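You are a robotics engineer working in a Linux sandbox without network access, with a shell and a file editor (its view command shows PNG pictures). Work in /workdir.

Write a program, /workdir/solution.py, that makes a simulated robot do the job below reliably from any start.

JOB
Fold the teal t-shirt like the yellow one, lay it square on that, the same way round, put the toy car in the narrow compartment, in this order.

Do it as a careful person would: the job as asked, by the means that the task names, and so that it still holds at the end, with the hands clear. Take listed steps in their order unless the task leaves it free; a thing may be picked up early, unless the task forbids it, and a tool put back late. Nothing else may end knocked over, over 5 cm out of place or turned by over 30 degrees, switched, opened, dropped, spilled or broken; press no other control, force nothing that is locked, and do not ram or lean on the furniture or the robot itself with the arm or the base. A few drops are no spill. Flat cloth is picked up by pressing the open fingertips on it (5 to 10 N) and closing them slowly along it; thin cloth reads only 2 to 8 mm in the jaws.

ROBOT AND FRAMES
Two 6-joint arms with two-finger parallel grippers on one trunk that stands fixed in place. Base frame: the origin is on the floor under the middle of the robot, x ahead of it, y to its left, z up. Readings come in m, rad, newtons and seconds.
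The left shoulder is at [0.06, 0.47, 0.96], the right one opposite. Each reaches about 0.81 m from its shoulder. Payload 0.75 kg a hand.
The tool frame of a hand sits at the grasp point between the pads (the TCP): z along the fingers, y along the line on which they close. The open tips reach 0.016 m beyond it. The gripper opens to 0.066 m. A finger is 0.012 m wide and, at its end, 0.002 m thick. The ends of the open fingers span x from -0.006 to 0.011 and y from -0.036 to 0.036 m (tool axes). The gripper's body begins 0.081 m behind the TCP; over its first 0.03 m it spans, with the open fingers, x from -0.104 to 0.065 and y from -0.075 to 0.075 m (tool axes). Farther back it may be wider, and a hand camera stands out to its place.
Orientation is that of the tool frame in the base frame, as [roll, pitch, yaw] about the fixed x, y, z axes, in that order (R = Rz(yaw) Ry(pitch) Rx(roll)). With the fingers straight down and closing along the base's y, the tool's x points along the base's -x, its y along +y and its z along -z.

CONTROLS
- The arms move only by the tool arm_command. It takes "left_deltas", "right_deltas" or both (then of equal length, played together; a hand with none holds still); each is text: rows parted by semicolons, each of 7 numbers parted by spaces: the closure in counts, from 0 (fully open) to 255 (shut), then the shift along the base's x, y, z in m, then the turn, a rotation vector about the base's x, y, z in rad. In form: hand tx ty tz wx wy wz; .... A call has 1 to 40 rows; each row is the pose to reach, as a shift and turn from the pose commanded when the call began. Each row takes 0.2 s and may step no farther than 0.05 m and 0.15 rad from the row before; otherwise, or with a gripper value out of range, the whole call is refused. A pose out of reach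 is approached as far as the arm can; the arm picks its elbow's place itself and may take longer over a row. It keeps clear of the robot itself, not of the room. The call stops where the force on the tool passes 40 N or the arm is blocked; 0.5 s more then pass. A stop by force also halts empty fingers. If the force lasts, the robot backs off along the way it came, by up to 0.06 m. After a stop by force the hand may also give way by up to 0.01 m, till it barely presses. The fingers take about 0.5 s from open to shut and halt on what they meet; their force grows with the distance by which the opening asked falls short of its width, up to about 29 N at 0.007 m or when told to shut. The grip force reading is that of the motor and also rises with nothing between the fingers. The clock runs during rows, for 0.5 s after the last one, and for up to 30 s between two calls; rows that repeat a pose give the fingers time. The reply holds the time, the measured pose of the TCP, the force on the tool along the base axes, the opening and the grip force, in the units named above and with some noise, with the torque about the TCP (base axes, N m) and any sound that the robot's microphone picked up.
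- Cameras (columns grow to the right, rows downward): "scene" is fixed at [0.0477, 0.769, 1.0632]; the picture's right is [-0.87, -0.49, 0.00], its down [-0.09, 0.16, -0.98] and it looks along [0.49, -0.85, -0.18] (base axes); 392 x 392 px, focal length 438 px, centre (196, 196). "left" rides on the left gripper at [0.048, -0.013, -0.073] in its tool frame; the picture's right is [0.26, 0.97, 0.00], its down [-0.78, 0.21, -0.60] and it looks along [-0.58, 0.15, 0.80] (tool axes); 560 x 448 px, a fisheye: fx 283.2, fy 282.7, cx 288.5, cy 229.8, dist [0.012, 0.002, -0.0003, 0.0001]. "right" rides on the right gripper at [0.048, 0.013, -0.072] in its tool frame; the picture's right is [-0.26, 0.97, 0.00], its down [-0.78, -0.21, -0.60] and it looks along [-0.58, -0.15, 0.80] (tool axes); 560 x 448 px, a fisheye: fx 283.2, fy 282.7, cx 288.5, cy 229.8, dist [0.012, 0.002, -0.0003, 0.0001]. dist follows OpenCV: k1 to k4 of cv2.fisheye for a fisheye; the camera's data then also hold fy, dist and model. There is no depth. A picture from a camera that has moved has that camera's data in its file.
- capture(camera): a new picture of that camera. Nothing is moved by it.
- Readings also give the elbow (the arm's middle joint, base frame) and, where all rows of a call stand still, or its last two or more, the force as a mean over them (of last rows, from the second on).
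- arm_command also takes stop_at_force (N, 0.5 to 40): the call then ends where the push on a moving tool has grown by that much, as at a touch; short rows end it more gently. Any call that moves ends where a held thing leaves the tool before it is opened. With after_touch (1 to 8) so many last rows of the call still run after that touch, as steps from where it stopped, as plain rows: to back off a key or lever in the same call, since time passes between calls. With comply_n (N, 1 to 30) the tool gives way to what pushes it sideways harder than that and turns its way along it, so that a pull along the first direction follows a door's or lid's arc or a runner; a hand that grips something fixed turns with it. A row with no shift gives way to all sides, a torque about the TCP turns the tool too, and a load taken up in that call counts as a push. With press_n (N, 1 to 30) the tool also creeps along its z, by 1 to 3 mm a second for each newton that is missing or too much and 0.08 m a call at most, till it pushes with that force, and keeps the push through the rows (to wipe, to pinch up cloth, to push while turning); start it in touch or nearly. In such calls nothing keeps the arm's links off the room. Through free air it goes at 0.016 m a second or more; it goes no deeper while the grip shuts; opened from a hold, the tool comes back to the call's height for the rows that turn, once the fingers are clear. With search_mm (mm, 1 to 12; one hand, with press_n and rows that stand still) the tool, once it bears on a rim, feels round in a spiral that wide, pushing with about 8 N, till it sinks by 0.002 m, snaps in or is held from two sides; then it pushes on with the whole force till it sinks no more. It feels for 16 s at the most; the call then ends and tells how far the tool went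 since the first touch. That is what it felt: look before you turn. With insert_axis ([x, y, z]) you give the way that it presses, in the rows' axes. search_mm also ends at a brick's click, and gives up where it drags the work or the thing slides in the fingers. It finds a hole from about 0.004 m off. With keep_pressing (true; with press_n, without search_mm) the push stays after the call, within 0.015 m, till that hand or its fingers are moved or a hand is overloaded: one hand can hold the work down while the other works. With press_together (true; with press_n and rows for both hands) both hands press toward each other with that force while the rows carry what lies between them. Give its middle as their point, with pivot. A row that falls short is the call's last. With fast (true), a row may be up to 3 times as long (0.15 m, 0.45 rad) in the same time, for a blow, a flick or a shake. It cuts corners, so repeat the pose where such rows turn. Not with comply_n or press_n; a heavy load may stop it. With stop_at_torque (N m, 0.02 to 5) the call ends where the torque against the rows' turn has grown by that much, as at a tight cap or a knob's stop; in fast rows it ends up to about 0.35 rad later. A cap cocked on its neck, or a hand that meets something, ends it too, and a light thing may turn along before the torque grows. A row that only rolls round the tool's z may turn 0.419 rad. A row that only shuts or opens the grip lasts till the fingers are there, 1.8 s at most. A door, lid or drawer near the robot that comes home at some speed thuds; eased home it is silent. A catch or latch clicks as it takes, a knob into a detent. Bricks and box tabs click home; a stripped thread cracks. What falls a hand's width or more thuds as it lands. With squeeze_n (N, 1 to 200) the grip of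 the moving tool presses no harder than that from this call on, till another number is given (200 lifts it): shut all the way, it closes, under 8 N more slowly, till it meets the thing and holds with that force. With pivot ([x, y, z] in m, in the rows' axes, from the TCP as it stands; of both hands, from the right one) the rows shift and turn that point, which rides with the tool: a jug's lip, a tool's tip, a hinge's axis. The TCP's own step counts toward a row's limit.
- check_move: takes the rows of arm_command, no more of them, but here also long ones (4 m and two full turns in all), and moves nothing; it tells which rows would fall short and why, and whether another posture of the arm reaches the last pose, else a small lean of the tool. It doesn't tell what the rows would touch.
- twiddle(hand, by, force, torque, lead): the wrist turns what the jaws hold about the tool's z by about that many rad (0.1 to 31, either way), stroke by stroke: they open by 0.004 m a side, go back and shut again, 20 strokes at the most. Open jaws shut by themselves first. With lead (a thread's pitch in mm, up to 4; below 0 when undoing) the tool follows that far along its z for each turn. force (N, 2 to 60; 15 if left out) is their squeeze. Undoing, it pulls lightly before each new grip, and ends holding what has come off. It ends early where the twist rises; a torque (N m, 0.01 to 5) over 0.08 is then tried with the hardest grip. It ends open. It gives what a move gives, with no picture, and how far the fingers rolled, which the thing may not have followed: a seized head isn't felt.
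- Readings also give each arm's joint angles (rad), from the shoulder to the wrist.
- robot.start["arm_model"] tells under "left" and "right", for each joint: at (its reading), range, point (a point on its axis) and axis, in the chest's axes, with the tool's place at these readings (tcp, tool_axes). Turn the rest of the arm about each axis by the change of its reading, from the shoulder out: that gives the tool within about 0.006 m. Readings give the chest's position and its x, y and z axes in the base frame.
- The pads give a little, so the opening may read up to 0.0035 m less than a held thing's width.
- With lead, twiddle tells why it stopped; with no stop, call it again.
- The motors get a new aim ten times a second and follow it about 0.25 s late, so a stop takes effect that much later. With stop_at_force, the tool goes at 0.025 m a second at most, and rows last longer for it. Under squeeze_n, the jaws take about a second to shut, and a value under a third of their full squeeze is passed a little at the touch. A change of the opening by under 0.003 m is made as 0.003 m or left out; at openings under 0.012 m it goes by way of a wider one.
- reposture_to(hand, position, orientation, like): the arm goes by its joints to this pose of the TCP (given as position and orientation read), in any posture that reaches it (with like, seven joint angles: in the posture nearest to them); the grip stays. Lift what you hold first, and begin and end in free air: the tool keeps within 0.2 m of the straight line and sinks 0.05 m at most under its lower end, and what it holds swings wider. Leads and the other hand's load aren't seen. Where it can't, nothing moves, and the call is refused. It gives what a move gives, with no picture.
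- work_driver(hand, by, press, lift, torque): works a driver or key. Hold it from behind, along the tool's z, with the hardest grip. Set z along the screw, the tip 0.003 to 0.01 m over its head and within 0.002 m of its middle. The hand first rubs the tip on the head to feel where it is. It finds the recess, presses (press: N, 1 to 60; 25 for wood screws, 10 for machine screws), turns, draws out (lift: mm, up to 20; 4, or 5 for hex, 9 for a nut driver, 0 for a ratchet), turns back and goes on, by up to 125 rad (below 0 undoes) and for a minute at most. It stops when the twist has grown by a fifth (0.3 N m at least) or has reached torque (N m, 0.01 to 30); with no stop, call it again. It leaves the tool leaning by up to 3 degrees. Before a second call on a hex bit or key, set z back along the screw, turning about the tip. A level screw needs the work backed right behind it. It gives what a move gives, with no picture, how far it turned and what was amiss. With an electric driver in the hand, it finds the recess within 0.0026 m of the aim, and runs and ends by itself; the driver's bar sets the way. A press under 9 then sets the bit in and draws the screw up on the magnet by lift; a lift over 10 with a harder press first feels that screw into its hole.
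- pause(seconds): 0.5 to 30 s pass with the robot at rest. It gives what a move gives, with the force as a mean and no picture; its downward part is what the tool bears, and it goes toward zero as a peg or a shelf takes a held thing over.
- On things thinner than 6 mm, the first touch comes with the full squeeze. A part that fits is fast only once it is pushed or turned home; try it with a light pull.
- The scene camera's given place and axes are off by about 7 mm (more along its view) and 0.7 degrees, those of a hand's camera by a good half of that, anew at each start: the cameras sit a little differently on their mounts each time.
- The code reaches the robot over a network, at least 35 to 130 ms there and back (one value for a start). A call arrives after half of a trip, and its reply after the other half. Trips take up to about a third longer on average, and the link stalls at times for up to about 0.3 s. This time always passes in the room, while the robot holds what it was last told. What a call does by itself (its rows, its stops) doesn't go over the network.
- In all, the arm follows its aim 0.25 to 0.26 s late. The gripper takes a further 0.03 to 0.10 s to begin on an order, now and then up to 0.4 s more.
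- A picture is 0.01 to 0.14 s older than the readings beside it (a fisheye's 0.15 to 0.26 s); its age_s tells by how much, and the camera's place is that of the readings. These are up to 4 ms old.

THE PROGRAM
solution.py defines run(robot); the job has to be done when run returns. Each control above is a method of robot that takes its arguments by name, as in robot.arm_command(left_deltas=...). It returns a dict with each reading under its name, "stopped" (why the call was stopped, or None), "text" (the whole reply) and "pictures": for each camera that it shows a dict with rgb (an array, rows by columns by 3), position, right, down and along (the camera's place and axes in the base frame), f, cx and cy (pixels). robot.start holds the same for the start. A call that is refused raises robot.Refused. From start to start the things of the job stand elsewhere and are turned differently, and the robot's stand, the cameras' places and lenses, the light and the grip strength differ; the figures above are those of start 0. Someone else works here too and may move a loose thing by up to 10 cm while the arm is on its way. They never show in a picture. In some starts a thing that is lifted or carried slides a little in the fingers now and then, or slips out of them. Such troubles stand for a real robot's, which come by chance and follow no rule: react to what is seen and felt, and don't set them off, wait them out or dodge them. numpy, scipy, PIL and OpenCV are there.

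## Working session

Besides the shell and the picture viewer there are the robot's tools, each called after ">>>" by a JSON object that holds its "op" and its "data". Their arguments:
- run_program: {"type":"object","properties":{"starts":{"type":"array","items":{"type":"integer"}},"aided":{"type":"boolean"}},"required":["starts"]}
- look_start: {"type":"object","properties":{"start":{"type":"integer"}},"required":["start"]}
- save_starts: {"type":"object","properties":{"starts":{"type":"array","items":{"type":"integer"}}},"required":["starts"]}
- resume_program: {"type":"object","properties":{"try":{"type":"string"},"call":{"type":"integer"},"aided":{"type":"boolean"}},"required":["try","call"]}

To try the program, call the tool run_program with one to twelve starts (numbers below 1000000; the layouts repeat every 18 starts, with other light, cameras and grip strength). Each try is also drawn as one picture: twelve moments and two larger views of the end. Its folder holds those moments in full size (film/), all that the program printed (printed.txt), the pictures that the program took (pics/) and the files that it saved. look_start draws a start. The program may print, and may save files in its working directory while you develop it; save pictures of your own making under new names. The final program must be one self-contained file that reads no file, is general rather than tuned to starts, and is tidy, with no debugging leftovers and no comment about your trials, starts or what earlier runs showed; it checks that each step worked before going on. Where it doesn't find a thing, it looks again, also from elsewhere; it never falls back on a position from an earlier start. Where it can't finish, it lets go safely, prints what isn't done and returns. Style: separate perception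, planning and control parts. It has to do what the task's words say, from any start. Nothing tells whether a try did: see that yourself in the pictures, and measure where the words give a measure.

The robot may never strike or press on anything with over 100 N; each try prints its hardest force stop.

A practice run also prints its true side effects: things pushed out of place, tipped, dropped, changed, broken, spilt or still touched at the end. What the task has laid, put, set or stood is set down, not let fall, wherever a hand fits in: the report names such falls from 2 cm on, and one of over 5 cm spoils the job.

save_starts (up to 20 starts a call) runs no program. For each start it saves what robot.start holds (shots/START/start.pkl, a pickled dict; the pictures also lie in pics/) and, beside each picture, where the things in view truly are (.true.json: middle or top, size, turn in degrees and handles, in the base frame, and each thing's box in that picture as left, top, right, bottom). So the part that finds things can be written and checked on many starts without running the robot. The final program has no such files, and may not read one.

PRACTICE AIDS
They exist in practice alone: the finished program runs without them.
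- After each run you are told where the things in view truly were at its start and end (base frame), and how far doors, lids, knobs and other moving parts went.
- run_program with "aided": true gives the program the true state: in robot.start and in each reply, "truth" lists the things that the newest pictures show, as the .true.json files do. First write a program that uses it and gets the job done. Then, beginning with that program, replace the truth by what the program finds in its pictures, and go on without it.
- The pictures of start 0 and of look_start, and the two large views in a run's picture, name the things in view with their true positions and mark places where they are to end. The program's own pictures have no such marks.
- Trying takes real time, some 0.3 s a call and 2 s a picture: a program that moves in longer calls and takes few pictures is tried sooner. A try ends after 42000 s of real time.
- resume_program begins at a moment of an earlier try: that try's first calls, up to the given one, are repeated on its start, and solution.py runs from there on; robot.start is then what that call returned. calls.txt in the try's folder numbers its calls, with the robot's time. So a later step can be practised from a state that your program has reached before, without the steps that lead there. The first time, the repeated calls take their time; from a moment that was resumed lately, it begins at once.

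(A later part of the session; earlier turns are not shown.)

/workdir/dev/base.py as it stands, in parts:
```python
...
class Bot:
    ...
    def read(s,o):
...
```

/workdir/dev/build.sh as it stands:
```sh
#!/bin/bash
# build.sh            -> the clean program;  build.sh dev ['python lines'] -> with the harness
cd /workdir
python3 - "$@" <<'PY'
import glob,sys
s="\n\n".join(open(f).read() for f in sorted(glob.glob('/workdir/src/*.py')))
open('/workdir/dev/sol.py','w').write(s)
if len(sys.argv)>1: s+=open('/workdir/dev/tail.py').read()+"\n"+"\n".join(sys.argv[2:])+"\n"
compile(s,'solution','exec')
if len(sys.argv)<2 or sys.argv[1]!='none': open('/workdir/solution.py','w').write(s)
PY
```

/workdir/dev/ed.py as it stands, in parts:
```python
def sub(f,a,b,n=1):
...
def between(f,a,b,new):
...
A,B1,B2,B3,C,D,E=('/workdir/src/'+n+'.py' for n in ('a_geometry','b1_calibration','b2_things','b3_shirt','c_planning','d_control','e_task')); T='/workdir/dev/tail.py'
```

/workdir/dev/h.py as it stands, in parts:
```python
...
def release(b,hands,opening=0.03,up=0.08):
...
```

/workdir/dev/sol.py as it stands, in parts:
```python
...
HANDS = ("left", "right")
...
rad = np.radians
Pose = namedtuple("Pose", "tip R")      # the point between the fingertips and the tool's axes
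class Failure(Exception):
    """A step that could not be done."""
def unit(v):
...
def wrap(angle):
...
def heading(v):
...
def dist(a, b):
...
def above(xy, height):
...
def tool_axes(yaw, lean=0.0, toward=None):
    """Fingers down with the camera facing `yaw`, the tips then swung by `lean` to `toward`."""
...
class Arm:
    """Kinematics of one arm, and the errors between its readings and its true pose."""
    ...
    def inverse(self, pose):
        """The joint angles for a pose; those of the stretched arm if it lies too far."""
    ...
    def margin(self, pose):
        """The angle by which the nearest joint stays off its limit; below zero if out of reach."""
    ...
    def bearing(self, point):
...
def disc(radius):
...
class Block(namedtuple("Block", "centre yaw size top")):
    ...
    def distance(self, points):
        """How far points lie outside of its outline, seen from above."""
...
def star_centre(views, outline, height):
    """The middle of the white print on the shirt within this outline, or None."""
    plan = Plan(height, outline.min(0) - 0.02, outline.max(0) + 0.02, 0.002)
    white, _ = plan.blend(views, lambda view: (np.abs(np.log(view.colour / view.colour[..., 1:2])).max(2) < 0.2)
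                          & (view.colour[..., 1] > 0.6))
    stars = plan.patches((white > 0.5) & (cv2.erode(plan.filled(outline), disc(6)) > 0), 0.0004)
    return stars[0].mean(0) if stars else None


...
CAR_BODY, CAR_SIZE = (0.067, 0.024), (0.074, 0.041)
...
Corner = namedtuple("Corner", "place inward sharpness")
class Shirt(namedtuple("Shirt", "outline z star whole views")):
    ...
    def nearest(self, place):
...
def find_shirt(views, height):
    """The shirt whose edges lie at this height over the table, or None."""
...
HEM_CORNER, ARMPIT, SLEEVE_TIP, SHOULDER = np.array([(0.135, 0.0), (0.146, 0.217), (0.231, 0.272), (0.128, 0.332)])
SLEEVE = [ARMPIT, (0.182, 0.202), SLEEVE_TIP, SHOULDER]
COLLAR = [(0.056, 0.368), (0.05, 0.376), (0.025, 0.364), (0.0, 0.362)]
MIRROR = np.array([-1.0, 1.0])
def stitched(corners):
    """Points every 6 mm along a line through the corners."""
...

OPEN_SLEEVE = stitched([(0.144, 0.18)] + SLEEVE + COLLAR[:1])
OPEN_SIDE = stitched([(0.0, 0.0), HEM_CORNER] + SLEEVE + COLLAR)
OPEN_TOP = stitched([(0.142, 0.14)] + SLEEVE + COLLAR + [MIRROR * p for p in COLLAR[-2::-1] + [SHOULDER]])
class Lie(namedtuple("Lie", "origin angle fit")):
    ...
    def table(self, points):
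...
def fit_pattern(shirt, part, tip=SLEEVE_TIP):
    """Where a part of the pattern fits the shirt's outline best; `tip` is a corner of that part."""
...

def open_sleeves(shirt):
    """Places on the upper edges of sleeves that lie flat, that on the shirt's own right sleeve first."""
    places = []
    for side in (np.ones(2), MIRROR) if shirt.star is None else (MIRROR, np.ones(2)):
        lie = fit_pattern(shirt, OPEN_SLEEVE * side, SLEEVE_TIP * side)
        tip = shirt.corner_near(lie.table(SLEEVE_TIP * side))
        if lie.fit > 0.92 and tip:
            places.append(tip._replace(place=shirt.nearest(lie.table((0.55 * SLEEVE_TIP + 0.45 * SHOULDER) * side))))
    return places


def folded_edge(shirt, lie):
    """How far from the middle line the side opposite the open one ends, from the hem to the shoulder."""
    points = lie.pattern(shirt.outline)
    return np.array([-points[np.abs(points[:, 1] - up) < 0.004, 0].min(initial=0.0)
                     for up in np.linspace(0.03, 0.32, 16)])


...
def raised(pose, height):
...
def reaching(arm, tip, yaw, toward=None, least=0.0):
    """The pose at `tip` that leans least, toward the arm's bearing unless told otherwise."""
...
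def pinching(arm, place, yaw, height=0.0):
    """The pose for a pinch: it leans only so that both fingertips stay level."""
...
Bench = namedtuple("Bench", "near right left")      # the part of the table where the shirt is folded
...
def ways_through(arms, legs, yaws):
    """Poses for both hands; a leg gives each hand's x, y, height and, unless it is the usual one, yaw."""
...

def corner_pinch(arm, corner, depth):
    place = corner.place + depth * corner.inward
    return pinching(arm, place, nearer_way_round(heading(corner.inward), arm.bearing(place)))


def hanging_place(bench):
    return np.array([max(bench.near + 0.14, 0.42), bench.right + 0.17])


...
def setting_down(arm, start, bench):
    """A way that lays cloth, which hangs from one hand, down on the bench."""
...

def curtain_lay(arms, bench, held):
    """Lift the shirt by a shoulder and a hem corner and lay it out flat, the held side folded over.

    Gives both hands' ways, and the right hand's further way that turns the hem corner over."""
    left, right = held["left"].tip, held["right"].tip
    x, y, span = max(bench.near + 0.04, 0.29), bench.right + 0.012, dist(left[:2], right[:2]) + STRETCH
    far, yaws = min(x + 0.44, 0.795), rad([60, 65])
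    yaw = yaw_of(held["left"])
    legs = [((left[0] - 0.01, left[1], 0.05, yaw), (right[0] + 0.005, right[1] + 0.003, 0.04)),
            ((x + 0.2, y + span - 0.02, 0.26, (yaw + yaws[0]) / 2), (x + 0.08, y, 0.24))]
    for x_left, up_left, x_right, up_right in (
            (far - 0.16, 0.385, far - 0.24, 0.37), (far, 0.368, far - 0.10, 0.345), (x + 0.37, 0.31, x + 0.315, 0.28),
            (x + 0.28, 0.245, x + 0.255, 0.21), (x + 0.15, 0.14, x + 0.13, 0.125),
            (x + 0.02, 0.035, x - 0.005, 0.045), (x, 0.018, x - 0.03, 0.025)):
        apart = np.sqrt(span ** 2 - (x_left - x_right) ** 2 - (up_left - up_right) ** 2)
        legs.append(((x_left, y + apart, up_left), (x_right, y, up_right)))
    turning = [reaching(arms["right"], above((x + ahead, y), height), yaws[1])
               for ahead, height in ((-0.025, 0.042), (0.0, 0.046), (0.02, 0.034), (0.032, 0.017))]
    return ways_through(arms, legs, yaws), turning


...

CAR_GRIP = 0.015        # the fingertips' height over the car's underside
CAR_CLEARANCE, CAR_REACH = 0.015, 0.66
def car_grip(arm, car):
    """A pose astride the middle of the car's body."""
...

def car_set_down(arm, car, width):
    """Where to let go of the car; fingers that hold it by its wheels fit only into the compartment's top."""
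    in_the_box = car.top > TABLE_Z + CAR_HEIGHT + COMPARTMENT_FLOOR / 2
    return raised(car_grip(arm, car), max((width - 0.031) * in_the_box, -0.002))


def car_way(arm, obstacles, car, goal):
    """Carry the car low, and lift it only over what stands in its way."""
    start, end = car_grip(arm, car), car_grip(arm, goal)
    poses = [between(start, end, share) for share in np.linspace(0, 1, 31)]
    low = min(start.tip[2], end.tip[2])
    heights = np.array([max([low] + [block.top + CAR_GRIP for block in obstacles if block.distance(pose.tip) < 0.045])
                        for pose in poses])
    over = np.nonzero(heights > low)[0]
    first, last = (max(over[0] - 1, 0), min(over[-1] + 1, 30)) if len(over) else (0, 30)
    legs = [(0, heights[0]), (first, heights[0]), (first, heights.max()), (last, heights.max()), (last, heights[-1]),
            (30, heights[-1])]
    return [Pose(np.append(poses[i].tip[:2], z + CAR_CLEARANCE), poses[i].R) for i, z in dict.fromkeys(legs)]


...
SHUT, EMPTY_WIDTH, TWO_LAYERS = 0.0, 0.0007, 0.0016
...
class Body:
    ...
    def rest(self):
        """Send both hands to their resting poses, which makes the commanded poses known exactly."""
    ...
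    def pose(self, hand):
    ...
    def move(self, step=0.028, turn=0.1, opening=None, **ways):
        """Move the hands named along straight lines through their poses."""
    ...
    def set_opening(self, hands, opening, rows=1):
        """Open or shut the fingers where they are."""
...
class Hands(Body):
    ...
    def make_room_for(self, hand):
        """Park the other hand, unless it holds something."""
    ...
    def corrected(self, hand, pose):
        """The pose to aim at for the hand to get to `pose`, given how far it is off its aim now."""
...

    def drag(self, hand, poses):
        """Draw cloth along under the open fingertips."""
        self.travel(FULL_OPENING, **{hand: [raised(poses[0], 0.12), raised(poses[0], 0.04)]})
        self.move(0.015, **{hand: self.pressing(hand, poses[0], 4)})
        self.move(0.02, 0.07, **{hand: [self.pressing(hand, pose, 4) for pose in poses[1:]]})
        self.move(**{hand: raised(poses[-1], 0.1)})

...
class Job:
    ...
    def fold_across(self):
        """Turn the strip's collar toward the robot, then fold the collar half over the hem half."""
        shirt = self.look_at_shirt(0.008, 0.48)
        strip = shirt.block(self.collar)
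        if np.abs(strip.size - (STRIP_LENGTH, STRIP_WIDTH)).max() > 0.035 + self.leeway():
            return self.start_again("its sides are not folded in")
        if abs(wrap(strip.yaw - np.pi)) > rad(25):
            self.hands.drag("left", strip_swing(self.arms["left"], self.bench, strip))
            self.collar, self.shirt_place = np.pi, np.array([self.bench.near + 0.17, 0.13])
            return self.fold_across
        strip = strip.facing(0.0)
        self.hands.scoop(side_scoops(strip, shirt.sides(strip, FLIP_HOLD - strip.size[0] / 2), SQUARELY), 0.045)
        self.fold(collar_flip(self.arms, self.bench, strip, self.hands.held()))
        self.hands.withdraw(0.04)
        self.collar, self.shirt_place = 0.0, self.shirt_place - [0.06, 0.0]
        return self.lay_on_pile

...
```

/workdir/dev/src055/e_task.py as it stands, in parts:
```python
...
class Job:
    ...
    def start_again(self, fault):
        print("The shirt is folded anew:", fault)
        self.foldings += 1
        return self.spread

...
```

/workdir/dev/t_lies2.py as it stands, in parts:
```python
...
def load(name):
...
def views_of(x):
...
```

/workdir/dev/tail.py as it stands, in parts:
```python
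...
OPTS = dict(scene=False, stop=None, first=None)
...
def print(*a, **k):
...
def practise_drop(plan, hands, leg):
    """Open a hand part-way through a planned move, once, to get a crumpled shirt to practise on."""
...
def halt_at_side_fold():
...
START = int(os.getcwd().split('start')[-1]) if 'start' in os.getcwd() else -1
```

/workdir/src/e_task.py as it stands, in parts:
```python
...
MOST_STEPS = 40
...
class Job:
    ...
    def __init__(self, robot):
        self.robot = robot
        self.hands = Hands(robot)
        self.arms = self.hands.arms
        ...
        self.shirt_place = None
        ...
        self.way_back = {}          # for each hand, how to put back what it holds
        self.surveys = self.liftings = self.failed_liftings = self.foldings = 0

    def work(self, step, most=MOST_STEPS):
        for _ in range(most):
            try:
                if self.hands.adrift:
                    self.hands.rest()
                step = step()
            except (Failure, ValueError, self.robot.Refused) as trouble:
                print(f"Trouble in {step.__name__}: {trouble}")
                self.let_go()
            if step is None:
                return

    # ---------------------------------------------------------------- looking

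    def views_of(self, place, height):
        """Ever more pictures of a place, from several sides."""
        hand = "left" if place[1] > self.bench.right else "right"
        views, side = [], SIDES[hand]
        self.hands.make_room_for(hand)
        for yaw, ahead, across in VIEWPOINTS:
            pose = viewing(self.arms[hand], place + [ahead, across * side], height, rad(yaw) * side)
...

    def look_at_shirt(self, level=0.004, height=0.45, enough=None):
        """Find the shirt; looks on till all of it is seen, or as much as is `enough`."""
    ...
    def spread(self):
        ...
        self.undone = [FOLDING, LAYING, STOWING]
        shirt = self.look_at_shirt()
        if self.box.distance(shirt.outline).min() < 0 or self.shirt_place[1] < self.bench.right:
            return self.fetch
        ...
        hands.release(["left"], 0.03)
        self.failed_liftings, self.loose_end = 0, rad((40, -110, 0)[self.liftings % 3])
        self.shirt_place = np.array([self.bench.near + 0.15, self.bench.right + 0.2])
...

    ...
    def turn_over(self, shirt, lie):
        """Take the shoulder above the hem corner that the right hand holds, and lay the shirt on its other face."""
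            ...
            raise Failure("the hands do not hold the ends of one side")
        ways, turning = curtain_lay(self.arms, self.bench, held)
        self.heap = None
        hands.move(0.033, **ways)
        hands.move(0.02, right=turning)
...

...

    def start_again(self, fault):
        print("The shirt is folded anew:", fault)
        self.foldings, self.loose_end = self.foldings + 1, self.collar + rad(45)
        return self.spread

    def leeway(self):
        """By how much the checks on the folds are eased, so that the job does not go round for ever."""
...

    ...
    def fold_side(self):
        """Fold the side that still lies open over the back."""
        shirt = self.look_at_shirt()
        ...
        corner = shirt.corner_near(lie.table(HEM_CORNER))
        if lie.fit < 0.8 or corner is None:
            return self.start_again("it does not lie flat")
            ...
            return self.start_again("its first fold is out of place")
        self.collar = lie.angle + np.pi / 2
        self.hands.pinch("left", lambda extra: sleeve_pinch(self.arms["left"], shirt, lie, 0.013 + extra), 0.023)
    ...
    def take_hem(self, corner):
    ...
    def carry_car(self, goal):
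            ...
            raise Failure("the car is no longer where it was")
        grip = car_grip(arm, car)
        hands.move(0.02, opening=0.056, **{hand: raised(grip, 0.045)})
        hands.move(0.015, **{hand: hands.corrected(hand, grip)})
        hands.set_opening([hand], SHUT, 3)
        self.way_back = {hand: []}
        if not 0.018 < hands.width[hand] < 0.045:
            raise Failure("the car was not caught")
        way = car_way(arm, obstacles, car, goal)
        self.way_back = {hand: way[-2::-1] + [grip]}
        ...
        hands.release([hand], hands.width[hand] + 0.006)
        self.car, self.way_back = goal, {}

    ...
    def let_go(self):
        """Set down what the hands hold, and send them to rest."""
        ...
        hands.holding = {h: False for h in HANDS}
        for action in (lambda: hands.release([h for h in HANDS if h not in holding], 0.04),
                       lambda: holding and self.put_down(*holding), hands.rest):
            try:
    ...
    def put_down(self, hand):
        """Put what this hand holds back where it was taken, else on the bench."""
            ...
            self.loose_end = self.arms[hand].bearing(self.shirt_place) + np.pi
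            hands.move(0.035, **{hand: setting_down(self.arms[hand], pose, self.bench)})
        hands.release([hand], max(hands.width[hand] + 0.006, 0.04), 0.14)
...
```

```bash
cd /workdir/dev; cp -r ../src src059; cat ed.py; python3 - <<'E'
from ed import *
# --- perception
sub(B3,'''OPEN_SLEEVE = stitched([(0.144, 0.18)] + SLEEVE + COLLAR[:1])
''','')
s=open(B3).read(); a=s.index('def open_sleeves'); b=s.index('def folded_edge')
s=s[:a]+'''def open_sleeves(shirt):
    """A place on the upper edge of the sleeve that lies flat to the left of the collar, if there is one."""
    lie = fit_pattern(shirt, OPEN_TOP * MIRROR, SLEEVE_TIP * MIRROR)
    if lie.fit < max(0.78, fit_pattern(shirt, OPEN_TOP).fit - 0.02):
        return []
    tip, shoulder, armpit = lie.table(MIRROR * [SLEEVE_TIP, SHOULDER, ARMPIT])
    return [Corner(shirt.nearest(0.65 * tip + 0.35 * shoulder), unit(armpit - tip), np.pi / 2)]


'''+s[b:]
open(B3,'w').write(s)
sub(B2,"disc(6)) > 0), 0.0004)","disc(6)) > 0), 0.0001)")
E
cat > t_os.py <<'E'
from t_lies2 import *
L=load(sys.argv[1])
for i,x in enumerate(L):
    arms,V=views_of(x); s=find_shirt(V,0.004)
    if not s: continue
    f=[round(fit_pattern(s,OPEN_TOP*side,SLEEVE_TIP*side).fit,2) for side in (MIRROR,np.ones(2))]
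    T=[t for t in x['shots'][0]['truth'] if t['name'].startswith('teal')][0]
    if f[0]>0.7:
        o=open_sleeves(s)
        print(i,f,o and (np.linalg.norm(np.array(T['own_corners'])[2:,:2]-o[0].place,axis=1).round(3),round(np.degrees(heading(o[0].inward)))))
E
time python3 t_os.py 059_
```

```text
def sub(f,a,b,n=1):
    s=open(f).read(); assert s.count(a)>=1,(f,a); open(f,'w').write(s.replace(a,b) if n==0 else s.replace(a,b,n))
def between(f,a,b,new):
    s=open(f).read(); i=s.index(a); j=s.index(b,i) if b else len(s); open(f,'w').write(s[:i]+new+s[j:])
A,B1,B2,B3,C,D,E=('/workdir/src/'+n+'.py' for n in ('a_geometry','b1_calibration','b2_things','b3_shirt','c_planning','d_control','e_task')); T='/workdir/dev/tail.py'
3 [0.8, 0.78] (array([0.096, 0.088]), -137)
9 [0.95, 0.81] (array([0.338, 0.032]), -170)
17 [1.0, 0.78] (array([0.377, 0.03 ]), -164)
21 [0.99, 0.77] (array([0.398, 0.029]), -163)
31 [0.74, 0.74] []
34 [0.79, 0.71] (array([0.018, 0.384]), -162)
43 [0.71, 0.64] []
45 [0.71, 0.92] []
54 [0.99, 0.76] (array([0.035, 0.395]), -153)
62 [0.9, 0.86] (array([0.361, 0.037]), -167)
65 [0.86, 0.83] (array([0.363, 0.021]), -162)
67 [0.74, 0.74] []
68 [0.74, 0.72] []
74 [0.93, 0.79] (array([0.029, 0.361]), -170)
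78 [0.82, 0.64] (array([0.141, 0.178]), -118)
92 [1.0, 0.86] (array([0.029, 0.36 ]), -170)
real	0m25.640s
user	0m25.172s
sys	0m0.939s
```

```bash
cd /workdir/dev; python3 - <<'E'
from ed import *
sub(B3,"max(0.78, fit_pattern","max(0.85, fit_pattern")
between(C,"def corner_pinch","def hanging_place",'''def corner_pinch(arm, corner, depth):
    """A pinch whose hand faces the cloth, so that this hangs with its upper face to the right once it is lifted."""
    place = corner.place + depth * corner.inward
    turn = wrap(heading(corner.inward) - arm.bearing(place))
    return pinching(arm, place, arm.bearing(place) + np.clip(turn, -rad(135), rad(135)))


''')
sub(C,'''def curtain_lay(arms, bench, held):
    """Lift the shirt by a shoulder and a hem corner and lay it out flat, the held side folded over.

    Gives both hands' ways, and the right hand's further way that turns the hem corner over."""''','''def curtain_lay(arms, bench, held, steeply):
    """Lift the shirt by a shoulder and a hem corner and lay it out flat, the held side folded over.

    Lifted steeply, that side sheds what lies across it. Gives both hands' ways, and the right hand's further way
    that turns the hem corner over."""''')
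sub(C,'''    return ways_through(arms, legs, yaws), turning
''','''    ways = ways_through(arms, legs, yaws)
    if steeply:
        for hand, tip in zip(HANDS, (above((x + 0.16, y + 0.14), 0.2 + span), above((x + 0.13, y + 0.02), 0.235))):
            ways[hand].insert(2, reaching(arms[hand], tip, arms[hand].bearing(tip), least=rad(55)))
    return ways, turning
''')
# --- car
sub(C,"CAR_GRIP = 0.015 ","CAR_GRIP = 0.019 ")
between(C,"def car_set_down","def car_way",'')
sub(C,"block.distance(pose.tip) < 0.045]","block.distance(pose.tip) < 0.055]")
between(E,"        grip = car_grip(arm, car)\n","        self.car, self.way_back = goal, {}",'''        grip = car_grip(arm, car)
        higher = hands.grip_body(hand, grip, CAR_BODY[1])
        way = [raised(pose, higher) for pose in (grip, *car_way(arm, obstacles, car, goal))]
        self.way_back = {hand: way[-2::-1]}
        hands.move(0.022, **{hand: way[1:]})
        hands.move(0.012, **{hand: hands.corrected(hand, raised(car_grip(arm, goal), higher - 0.002))})
        hands.release([hand], hands.width[hand] + 0.006)
''')
sub(D,'''    def drag(self, hand, poses):''','''    def grip_body(self, hand, pose, width):
        """Shut on a thing's body, higher up if wider parts are in the way; gives by how much higher."""
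        for higher in (0.0, 0.004, 0.008):
            self.move(0.02, opening=0.056, **{hand: raised(pose, 0.04)})
            self.move(0.015, **{hand: self.corrected(hand, raised(pose, higher))})
            self.set_opening([hand], SHUT, 3)
            if 0.75 * width < self.width[hand] < (1.4 if higher < 0.008 else 1.9) * width:
                return higher
            self.set_opening([hand], 0.056)
        raise Failure("the thing was not caught by its body")

    def drag(self, hand, poses):''')
# --- job
between(E,"    def work(self, step","    # ---------------------------------------------------------------- looking",'''    def work(self, step, most=MOST_STEPS):
        """Go from step to step; one that fails is taken again, a few times."""
        troubles = 0
        for _ in range(most):
            try:
                if self.hands.adrift:
                    self.hands.rest()
                step, troubles = step(), 0
            except (Failure, ValueError, self.robot.Refused) as trouble:
                print(f"Trouble in {step.__name__}: {trouble}")
                self.let_go()
                troubles += step != self.spread
            if troubles > 2 and step in (self.fold_side, self.fold_across):
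                step, troubles = self.start_again("it cannot be taken as it lies"), 0
            if step is None or troubles > 5:
                return

''')
sub(E,"self.surveys = self.liftings = self.failed_liftings = self.foldings = 0","self.back_is_up = False\n        self.surveys = self.liftings = self.failed_liftings = self.turnings = self.foldings = 0")
sub(E,"self.failed_liftings, self.loose_end = 0, rad((40, -110, 0)[self.liftings % 3])","self.failed_liftings, self.turnings, self.loose_end = 0, 0, rad(-100)")
sub(E,'''        ways, turning = curtain_lay(self.arms, self.bench, held)
        self.heap = None
''','''        self.back_is_up, self.heap = shirt.star is not None, None
        ways, turning = curtain_lay(self.arms, self.bench, held, not (self.back_is_up or self.turnings))
        self.turnings += 1
''')
between(E,"    def start_again(self","    def leeway(self",'''    def start_again(self, fault):
        print("The shirt is folded anew:", fault)
        self.foldings, self.loose_end = self.foldings + 1, self.collar + rad(45 if self.collar == 0 else 170)
        return self.spread

''')
between(E,"        if lie.fit < 0.8 or corner is None:","        self.collar = lie.angle + np.pi / 2",'''        if lie.fit < 0.6 or abs(lie.angle) > rad(25) or corner is None or self.turnings > 5:
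            return self.spread
        folded = np.median(folded_edge(shirt, lie))
        if lie.fit < 0.85 or abs(folded - 0.08) > 0.025 or shirt.star is not None or not self.back_is_up:
            self.take_hem(corner)
            return self.turn_over(shirt, lie)
''')
sub(E,'''"""Fold the side that still lies open over the back."""''','''"""Once the shirt lies smooth with its back up, fold the side that is still open over it."""''')
sub(E,'''        for action in (lambda: hands.release([h for h in HANDS if h not in holding], 0.04),
                       lambda: holding and self.put_down(*holding), hands.rest):''','''        for action in (lambda: hands.release([h for h in HANDS if h not in holding], 0.04),
                       *2 * [lambda: [self.put_down(h) for h in holding if hands.opening[h] == SHUT], hands.rest]):''')
sub(E,'''            hands.move(0.035, **{hand: setting_down(''','''            hands.make_room_for(hand)
            hands.move(0.035, **{hand: setting_down(''')
sub(E,'''        shirt = self.look_at_shirt()
        if self.box.distance(shirt.outline).min() < 0 or''','''        shirt = self.look_at_shirt()
        if self.box.distance(shirt.outline).min() < 0 or''')
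E
./build.sh none; cat > t_m2.py <<'E'
from h import *
import glob
for f in ('059_start87','059_start90','059_start92','055_start58'):
    snap=pickle.load(open(f'/workdir/runs/{f}/snaps.pkl','rb'))[2]; arms={h:Arm(snap['model'][h],np.array(snap['chest'])) for h in HANDS}
    bench=Bench(*snap['job']['bench'][2]); x=min(bench.near+0.05,0.395); y=min(bench.right+0.05,bench.left-0.41)
    for yaw in (0,30):
        held={'left':pinching(arms['left'],np.array([x+0.2,y+0.25]),rad(yaw)),'right':reaching(arms['right'],above((x,y),0.02),rad(60))}
        ways,_=curtain_lay(arms,bench,held,True); out=[]
        for h in HANDS:
            w=[held[h]]+ways[h]; out.append([round(min(arms[h].margin(between(a,b,t)) for t in np.linspace(0,1,12)),2) for a,b in zip(w,w[1:])][:5])
            Q=np.array([arms[h].inverse(between(a,b,t)) for a,b in zip(w[:5],w[1:]) for t in np.linspace(0,1,12)]); out.append(round(np.abs(np.diff(Q,axis=0)).max(),2))
        print(f,np.round(bench,2),yaw,out,[round(dist(a.tip,b.tip),3) for a,b in zip(*ways.values())][:5])
E
python3 t_m2.py
```

```text
059_start87 [ 0.24 -0.05  0.47] 0 [[0.49, 0.61, 0.61, 0.24, 0.22], np.float64(0.16), [0.4, 0.42, 0.04, 0.04, 0.25], np.float64(0.24)] [0.309, 0.331, 0.318, 0.328, 0.328]
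059_start87 [ 0.24 -0.05  0.47] 30 [[0.49, 0.61, 0.61, 0.24, 0.22], np.float64(0.16), [0.4, 0.42, 0.04, 0.04, 0.25], np.float64(0.24)] [0.309, 0.331, 0.318, 0.328, 0.328]
059_start90 [ 0.33 -0.05  0.47] 0 [[0.19, 0.16, 0.16, 0.24, 0.16], np.float64(0.14), [0.21, 0.22, 0.13, 0.13, 0.19], np.float64(0.21)] [0.309, 0.331, 0.318, 0.328, 0.328]
059_start90 [ 0.33 -0.05  0.47] 30 [[0.19, 0.16, 0.16, 0.24, 0.16], np.float64(0.14), [0.21, 0.22, 0.13, 0.13, 0.19], np.float64(0.21)] [0.309, 0.331, 0.318, 0.328, 0.328]
059_start92 [ 0.28 -0.05  0.52] 0 [[0.37, 0.48, 0.51, 0.17, 0.16], np.float64(0.15), [0.33, 0.17, 0.07, 0.07, 0.25], np.float64(0.24)] [0.309, 0.331, 0.318, 0.328, 0.328]
059_start92 [ 0.28 -0.05  0.52] 30 [[0.37, 0.48, 0.51, 0.17, 0.16], np.float64(0.15), [0.33, 0.17, 0.07, 0.07, 0.25], np.float64(0.24)] [0.309, 0.331, 0.318, 0.328, 0.328]
055_start58 [ 0.33 -0.05  0.47] 0 [[0.19, 0.29, 0.23, 0.23, 0.17], np.float64(0.14), [0.21, 0.22, 0.13, 0.13, 0.2], np.float64(0.2)] [0.309, 0.331, 0.318, 0.328, 0.328]
055_start58 [ 0.33 -0.05  0.47] 30 [[0.19, 0.29, 0.23, 0.23, 0.17], np.float64(0.14), [0.21, 0.22, 0.13, 0.13, 0.2], np.float64(0.2)] [0.309, 0.331, 0.318, 0.328, 0.328]
```

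```bash
cd /workdir/dev; cat >> t_m2.py <<'E'
    for lean in (35,40,45,50,55,60):
        tip=ways['right'][2].tip; a=arms['right']; P=Pose(tip,tool_axes(a.bearing(tip),rad(lean))); print(lean,round(a.margin(P),2),a.inverse(P).round(2),end='; ')
    print(np.degrees(np.arccos(-ways['right'][2].R[2,2])),np.degrees(np.arccos(-ways['left'][2].R[2,2])))
print(arms['right'].limits)
E
python3 t_m2.py | tail -14
```

```text
059_start90 [ 0.33 -0.05  0.47] 30 [[0.19, 0.16, 0.16, 0.24, 0.16], np.float64(0.14), [0.21, 0.22, 0.13, 0.13, 0.19], np.float64(0.21)] [0.309, 0.331, 0.318, 0.328, 0.328]
35 0.66 [0.8  0.57 1.1  0.   0.86 0.  ]; 40 0.6 [ 0.8   0.51  1.23  0.    0.7  -0.  ]; 45 0.44 [ 0.8   0.47  1.34 -0.    0.54  0.  ]; 50 0.29 [ 0.8   0.44  1.44 -0.    0.39  0.  ]; 55 0.13 [ 0.8   0.42  1.52 -0.    0.23  0.  ]; 60 -0.02 [ 0.8   0.41  1.6   0.    0.08 -0.  ]; 54.99999999999999 57.00000000000001
059_start92 [ 0.28 -0.05  0.52] 0 [[0.37, 0.48, 0.51, 0.17, 0.16], np.float64(0.15), [0.33, 0.17, 0.07, 0.07, 0.25], np.float64(0.24)] [0.309, 0.331, 0.318, 0.328, 0.328]
059_start92 [ 0.28 -0.05  0.52] 30 [[0.37, 0.48, 0.51, 0.17, 0.16], np.float64(0.15), [0.33, 0.17, 0.07, 0.07, 0.25], np.float64(0.24)] [0.309, 0.331, 0.318, 0.328, 0.328]
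35 0.68 [0.85 0.44 1.32 0.   0.78 0.  ]; 40 0.52 [ 0.85  0.39  1.43  0.    0.62 -0.  ]; 45 0.37 [ 0.85  0.36  1.52 -0.    0.47  0.  ]; 50 0.22 [ 0.85  0.34  1.61 -0.    0.32  0.  ]; 55 0.07 [ 0.85  0.32  1.69  0.    0.17 -0.  ]; 60 -0.08 [ 0.85  0.31  1.76  0.    0.02 -0.  ]; 54.99999999999999 54.99999999999999
055_start58 [ 0.33 -0.05  0.47] 0 [[0.19, 0.29, 0.23, 0.23, 0.17], np.float64(0.14), [0.21, 0.22, 0.13, 0.13, 0.2], np.float64(0.2)] [0.309, 0.331, 0.318, 0.328, 0.328]
055_start58 [ 0.33 -0.05  0.47] 30 [[0.19, 0.29, 0.23, 0.23, 0.17], np.float64(0.14), [0.21, 0.22, 0.13, 0.13, 0.2], np.float64(0.2)] [0.309, 0.331, 0.318, 0.328, 0.328]
35 0.66 [ 0.79  0.57  1.1   0.    0.86 -0.  ]; 40 0.6 [ 0.79  0.51  1.23 -0.    0.7   0.  ]; 45 0.44 [ 0.79  0.47  1.34 -0.    0.54  0.  ]; 50 0.29 [ 0.79  0.44  1.44 -0.    0.39  0.  ]; 55 0.13 [ 0.79  0.42  1.52 -0.    0.23  0.  ]; 60 -0.02 [ 0.79  0.41  1.6   0.    0.08 -0.  ]; 54.99999999999999 57.00000000000001
[[-3.0543  3.0543]
 [-1.8151  1.2217]
 [ 0.2958  3.1067]
 [-3.0543  3.0543]
 [-1.8326  2.1991]
 [-3.0543  3.0543]]
```

```bash
cd /workdir/dev; python3 - <<'E'
from ed import *
sub(C,"arms[hand].bearing(tip), least=rad(55)))","arms[hand].bearing(tip), least=rad(45)))")
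sub(E,"self.foldings, self.loose_end = self.foldings + 1, self.collar + rad(45 if self.collar == 0 else 170)","self.foldings += 1")
sub(E,"            self.collar, self.shirt_place = np.pi, np.array([self.bench.near + 0.17, 0.13])","            self.collar, self.loose_end, self.shirt_place = np.pi, rad(10), np.array([self.bench.near + 0.17, 0.13])")
sub(E,"        self.collar, self.shirt_place = 0.0, self.shirt_place - [0.06, 0.0]","        self.loose_end, self.shirt_place = rad(45), self.shirt_place - [0.06, 0.0]")
E
cat > b60.sh <<'E'
./build.sh dev "
F={99:('hoisting',['left'],2),100:('diagonal_lay',['left'],1),101:('diagonal_lay',['right'],1),102:('curtain_lay',['left'],2),103:('curtain_lay',['right'],2),104:('side_fold',['left'],2),105:('curtain_lay',['right'],4),106:('collar_flip',['left'],2),107:('curtain_lay',['left'],4),108:('carrying',['right'],4),109:('curtain_lay',['left'],1),110:('diagonal_lay',['left'],3)}[START]
practise_drop(*F)
if F[0] in ('hoisting','diagonal_lay','curtain_lay'): halt_at_side_fold()
OPTS['stop']=lambda name,hist: time.time()-_T0>(5400 if name=='spread' else 6400)
"
E
bash b60.sh; python3 -m pyflakes sol.py 2>&1 | head; awk 'length>120' sol.py
```

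```text
python3.13: No module named pyflakes
```

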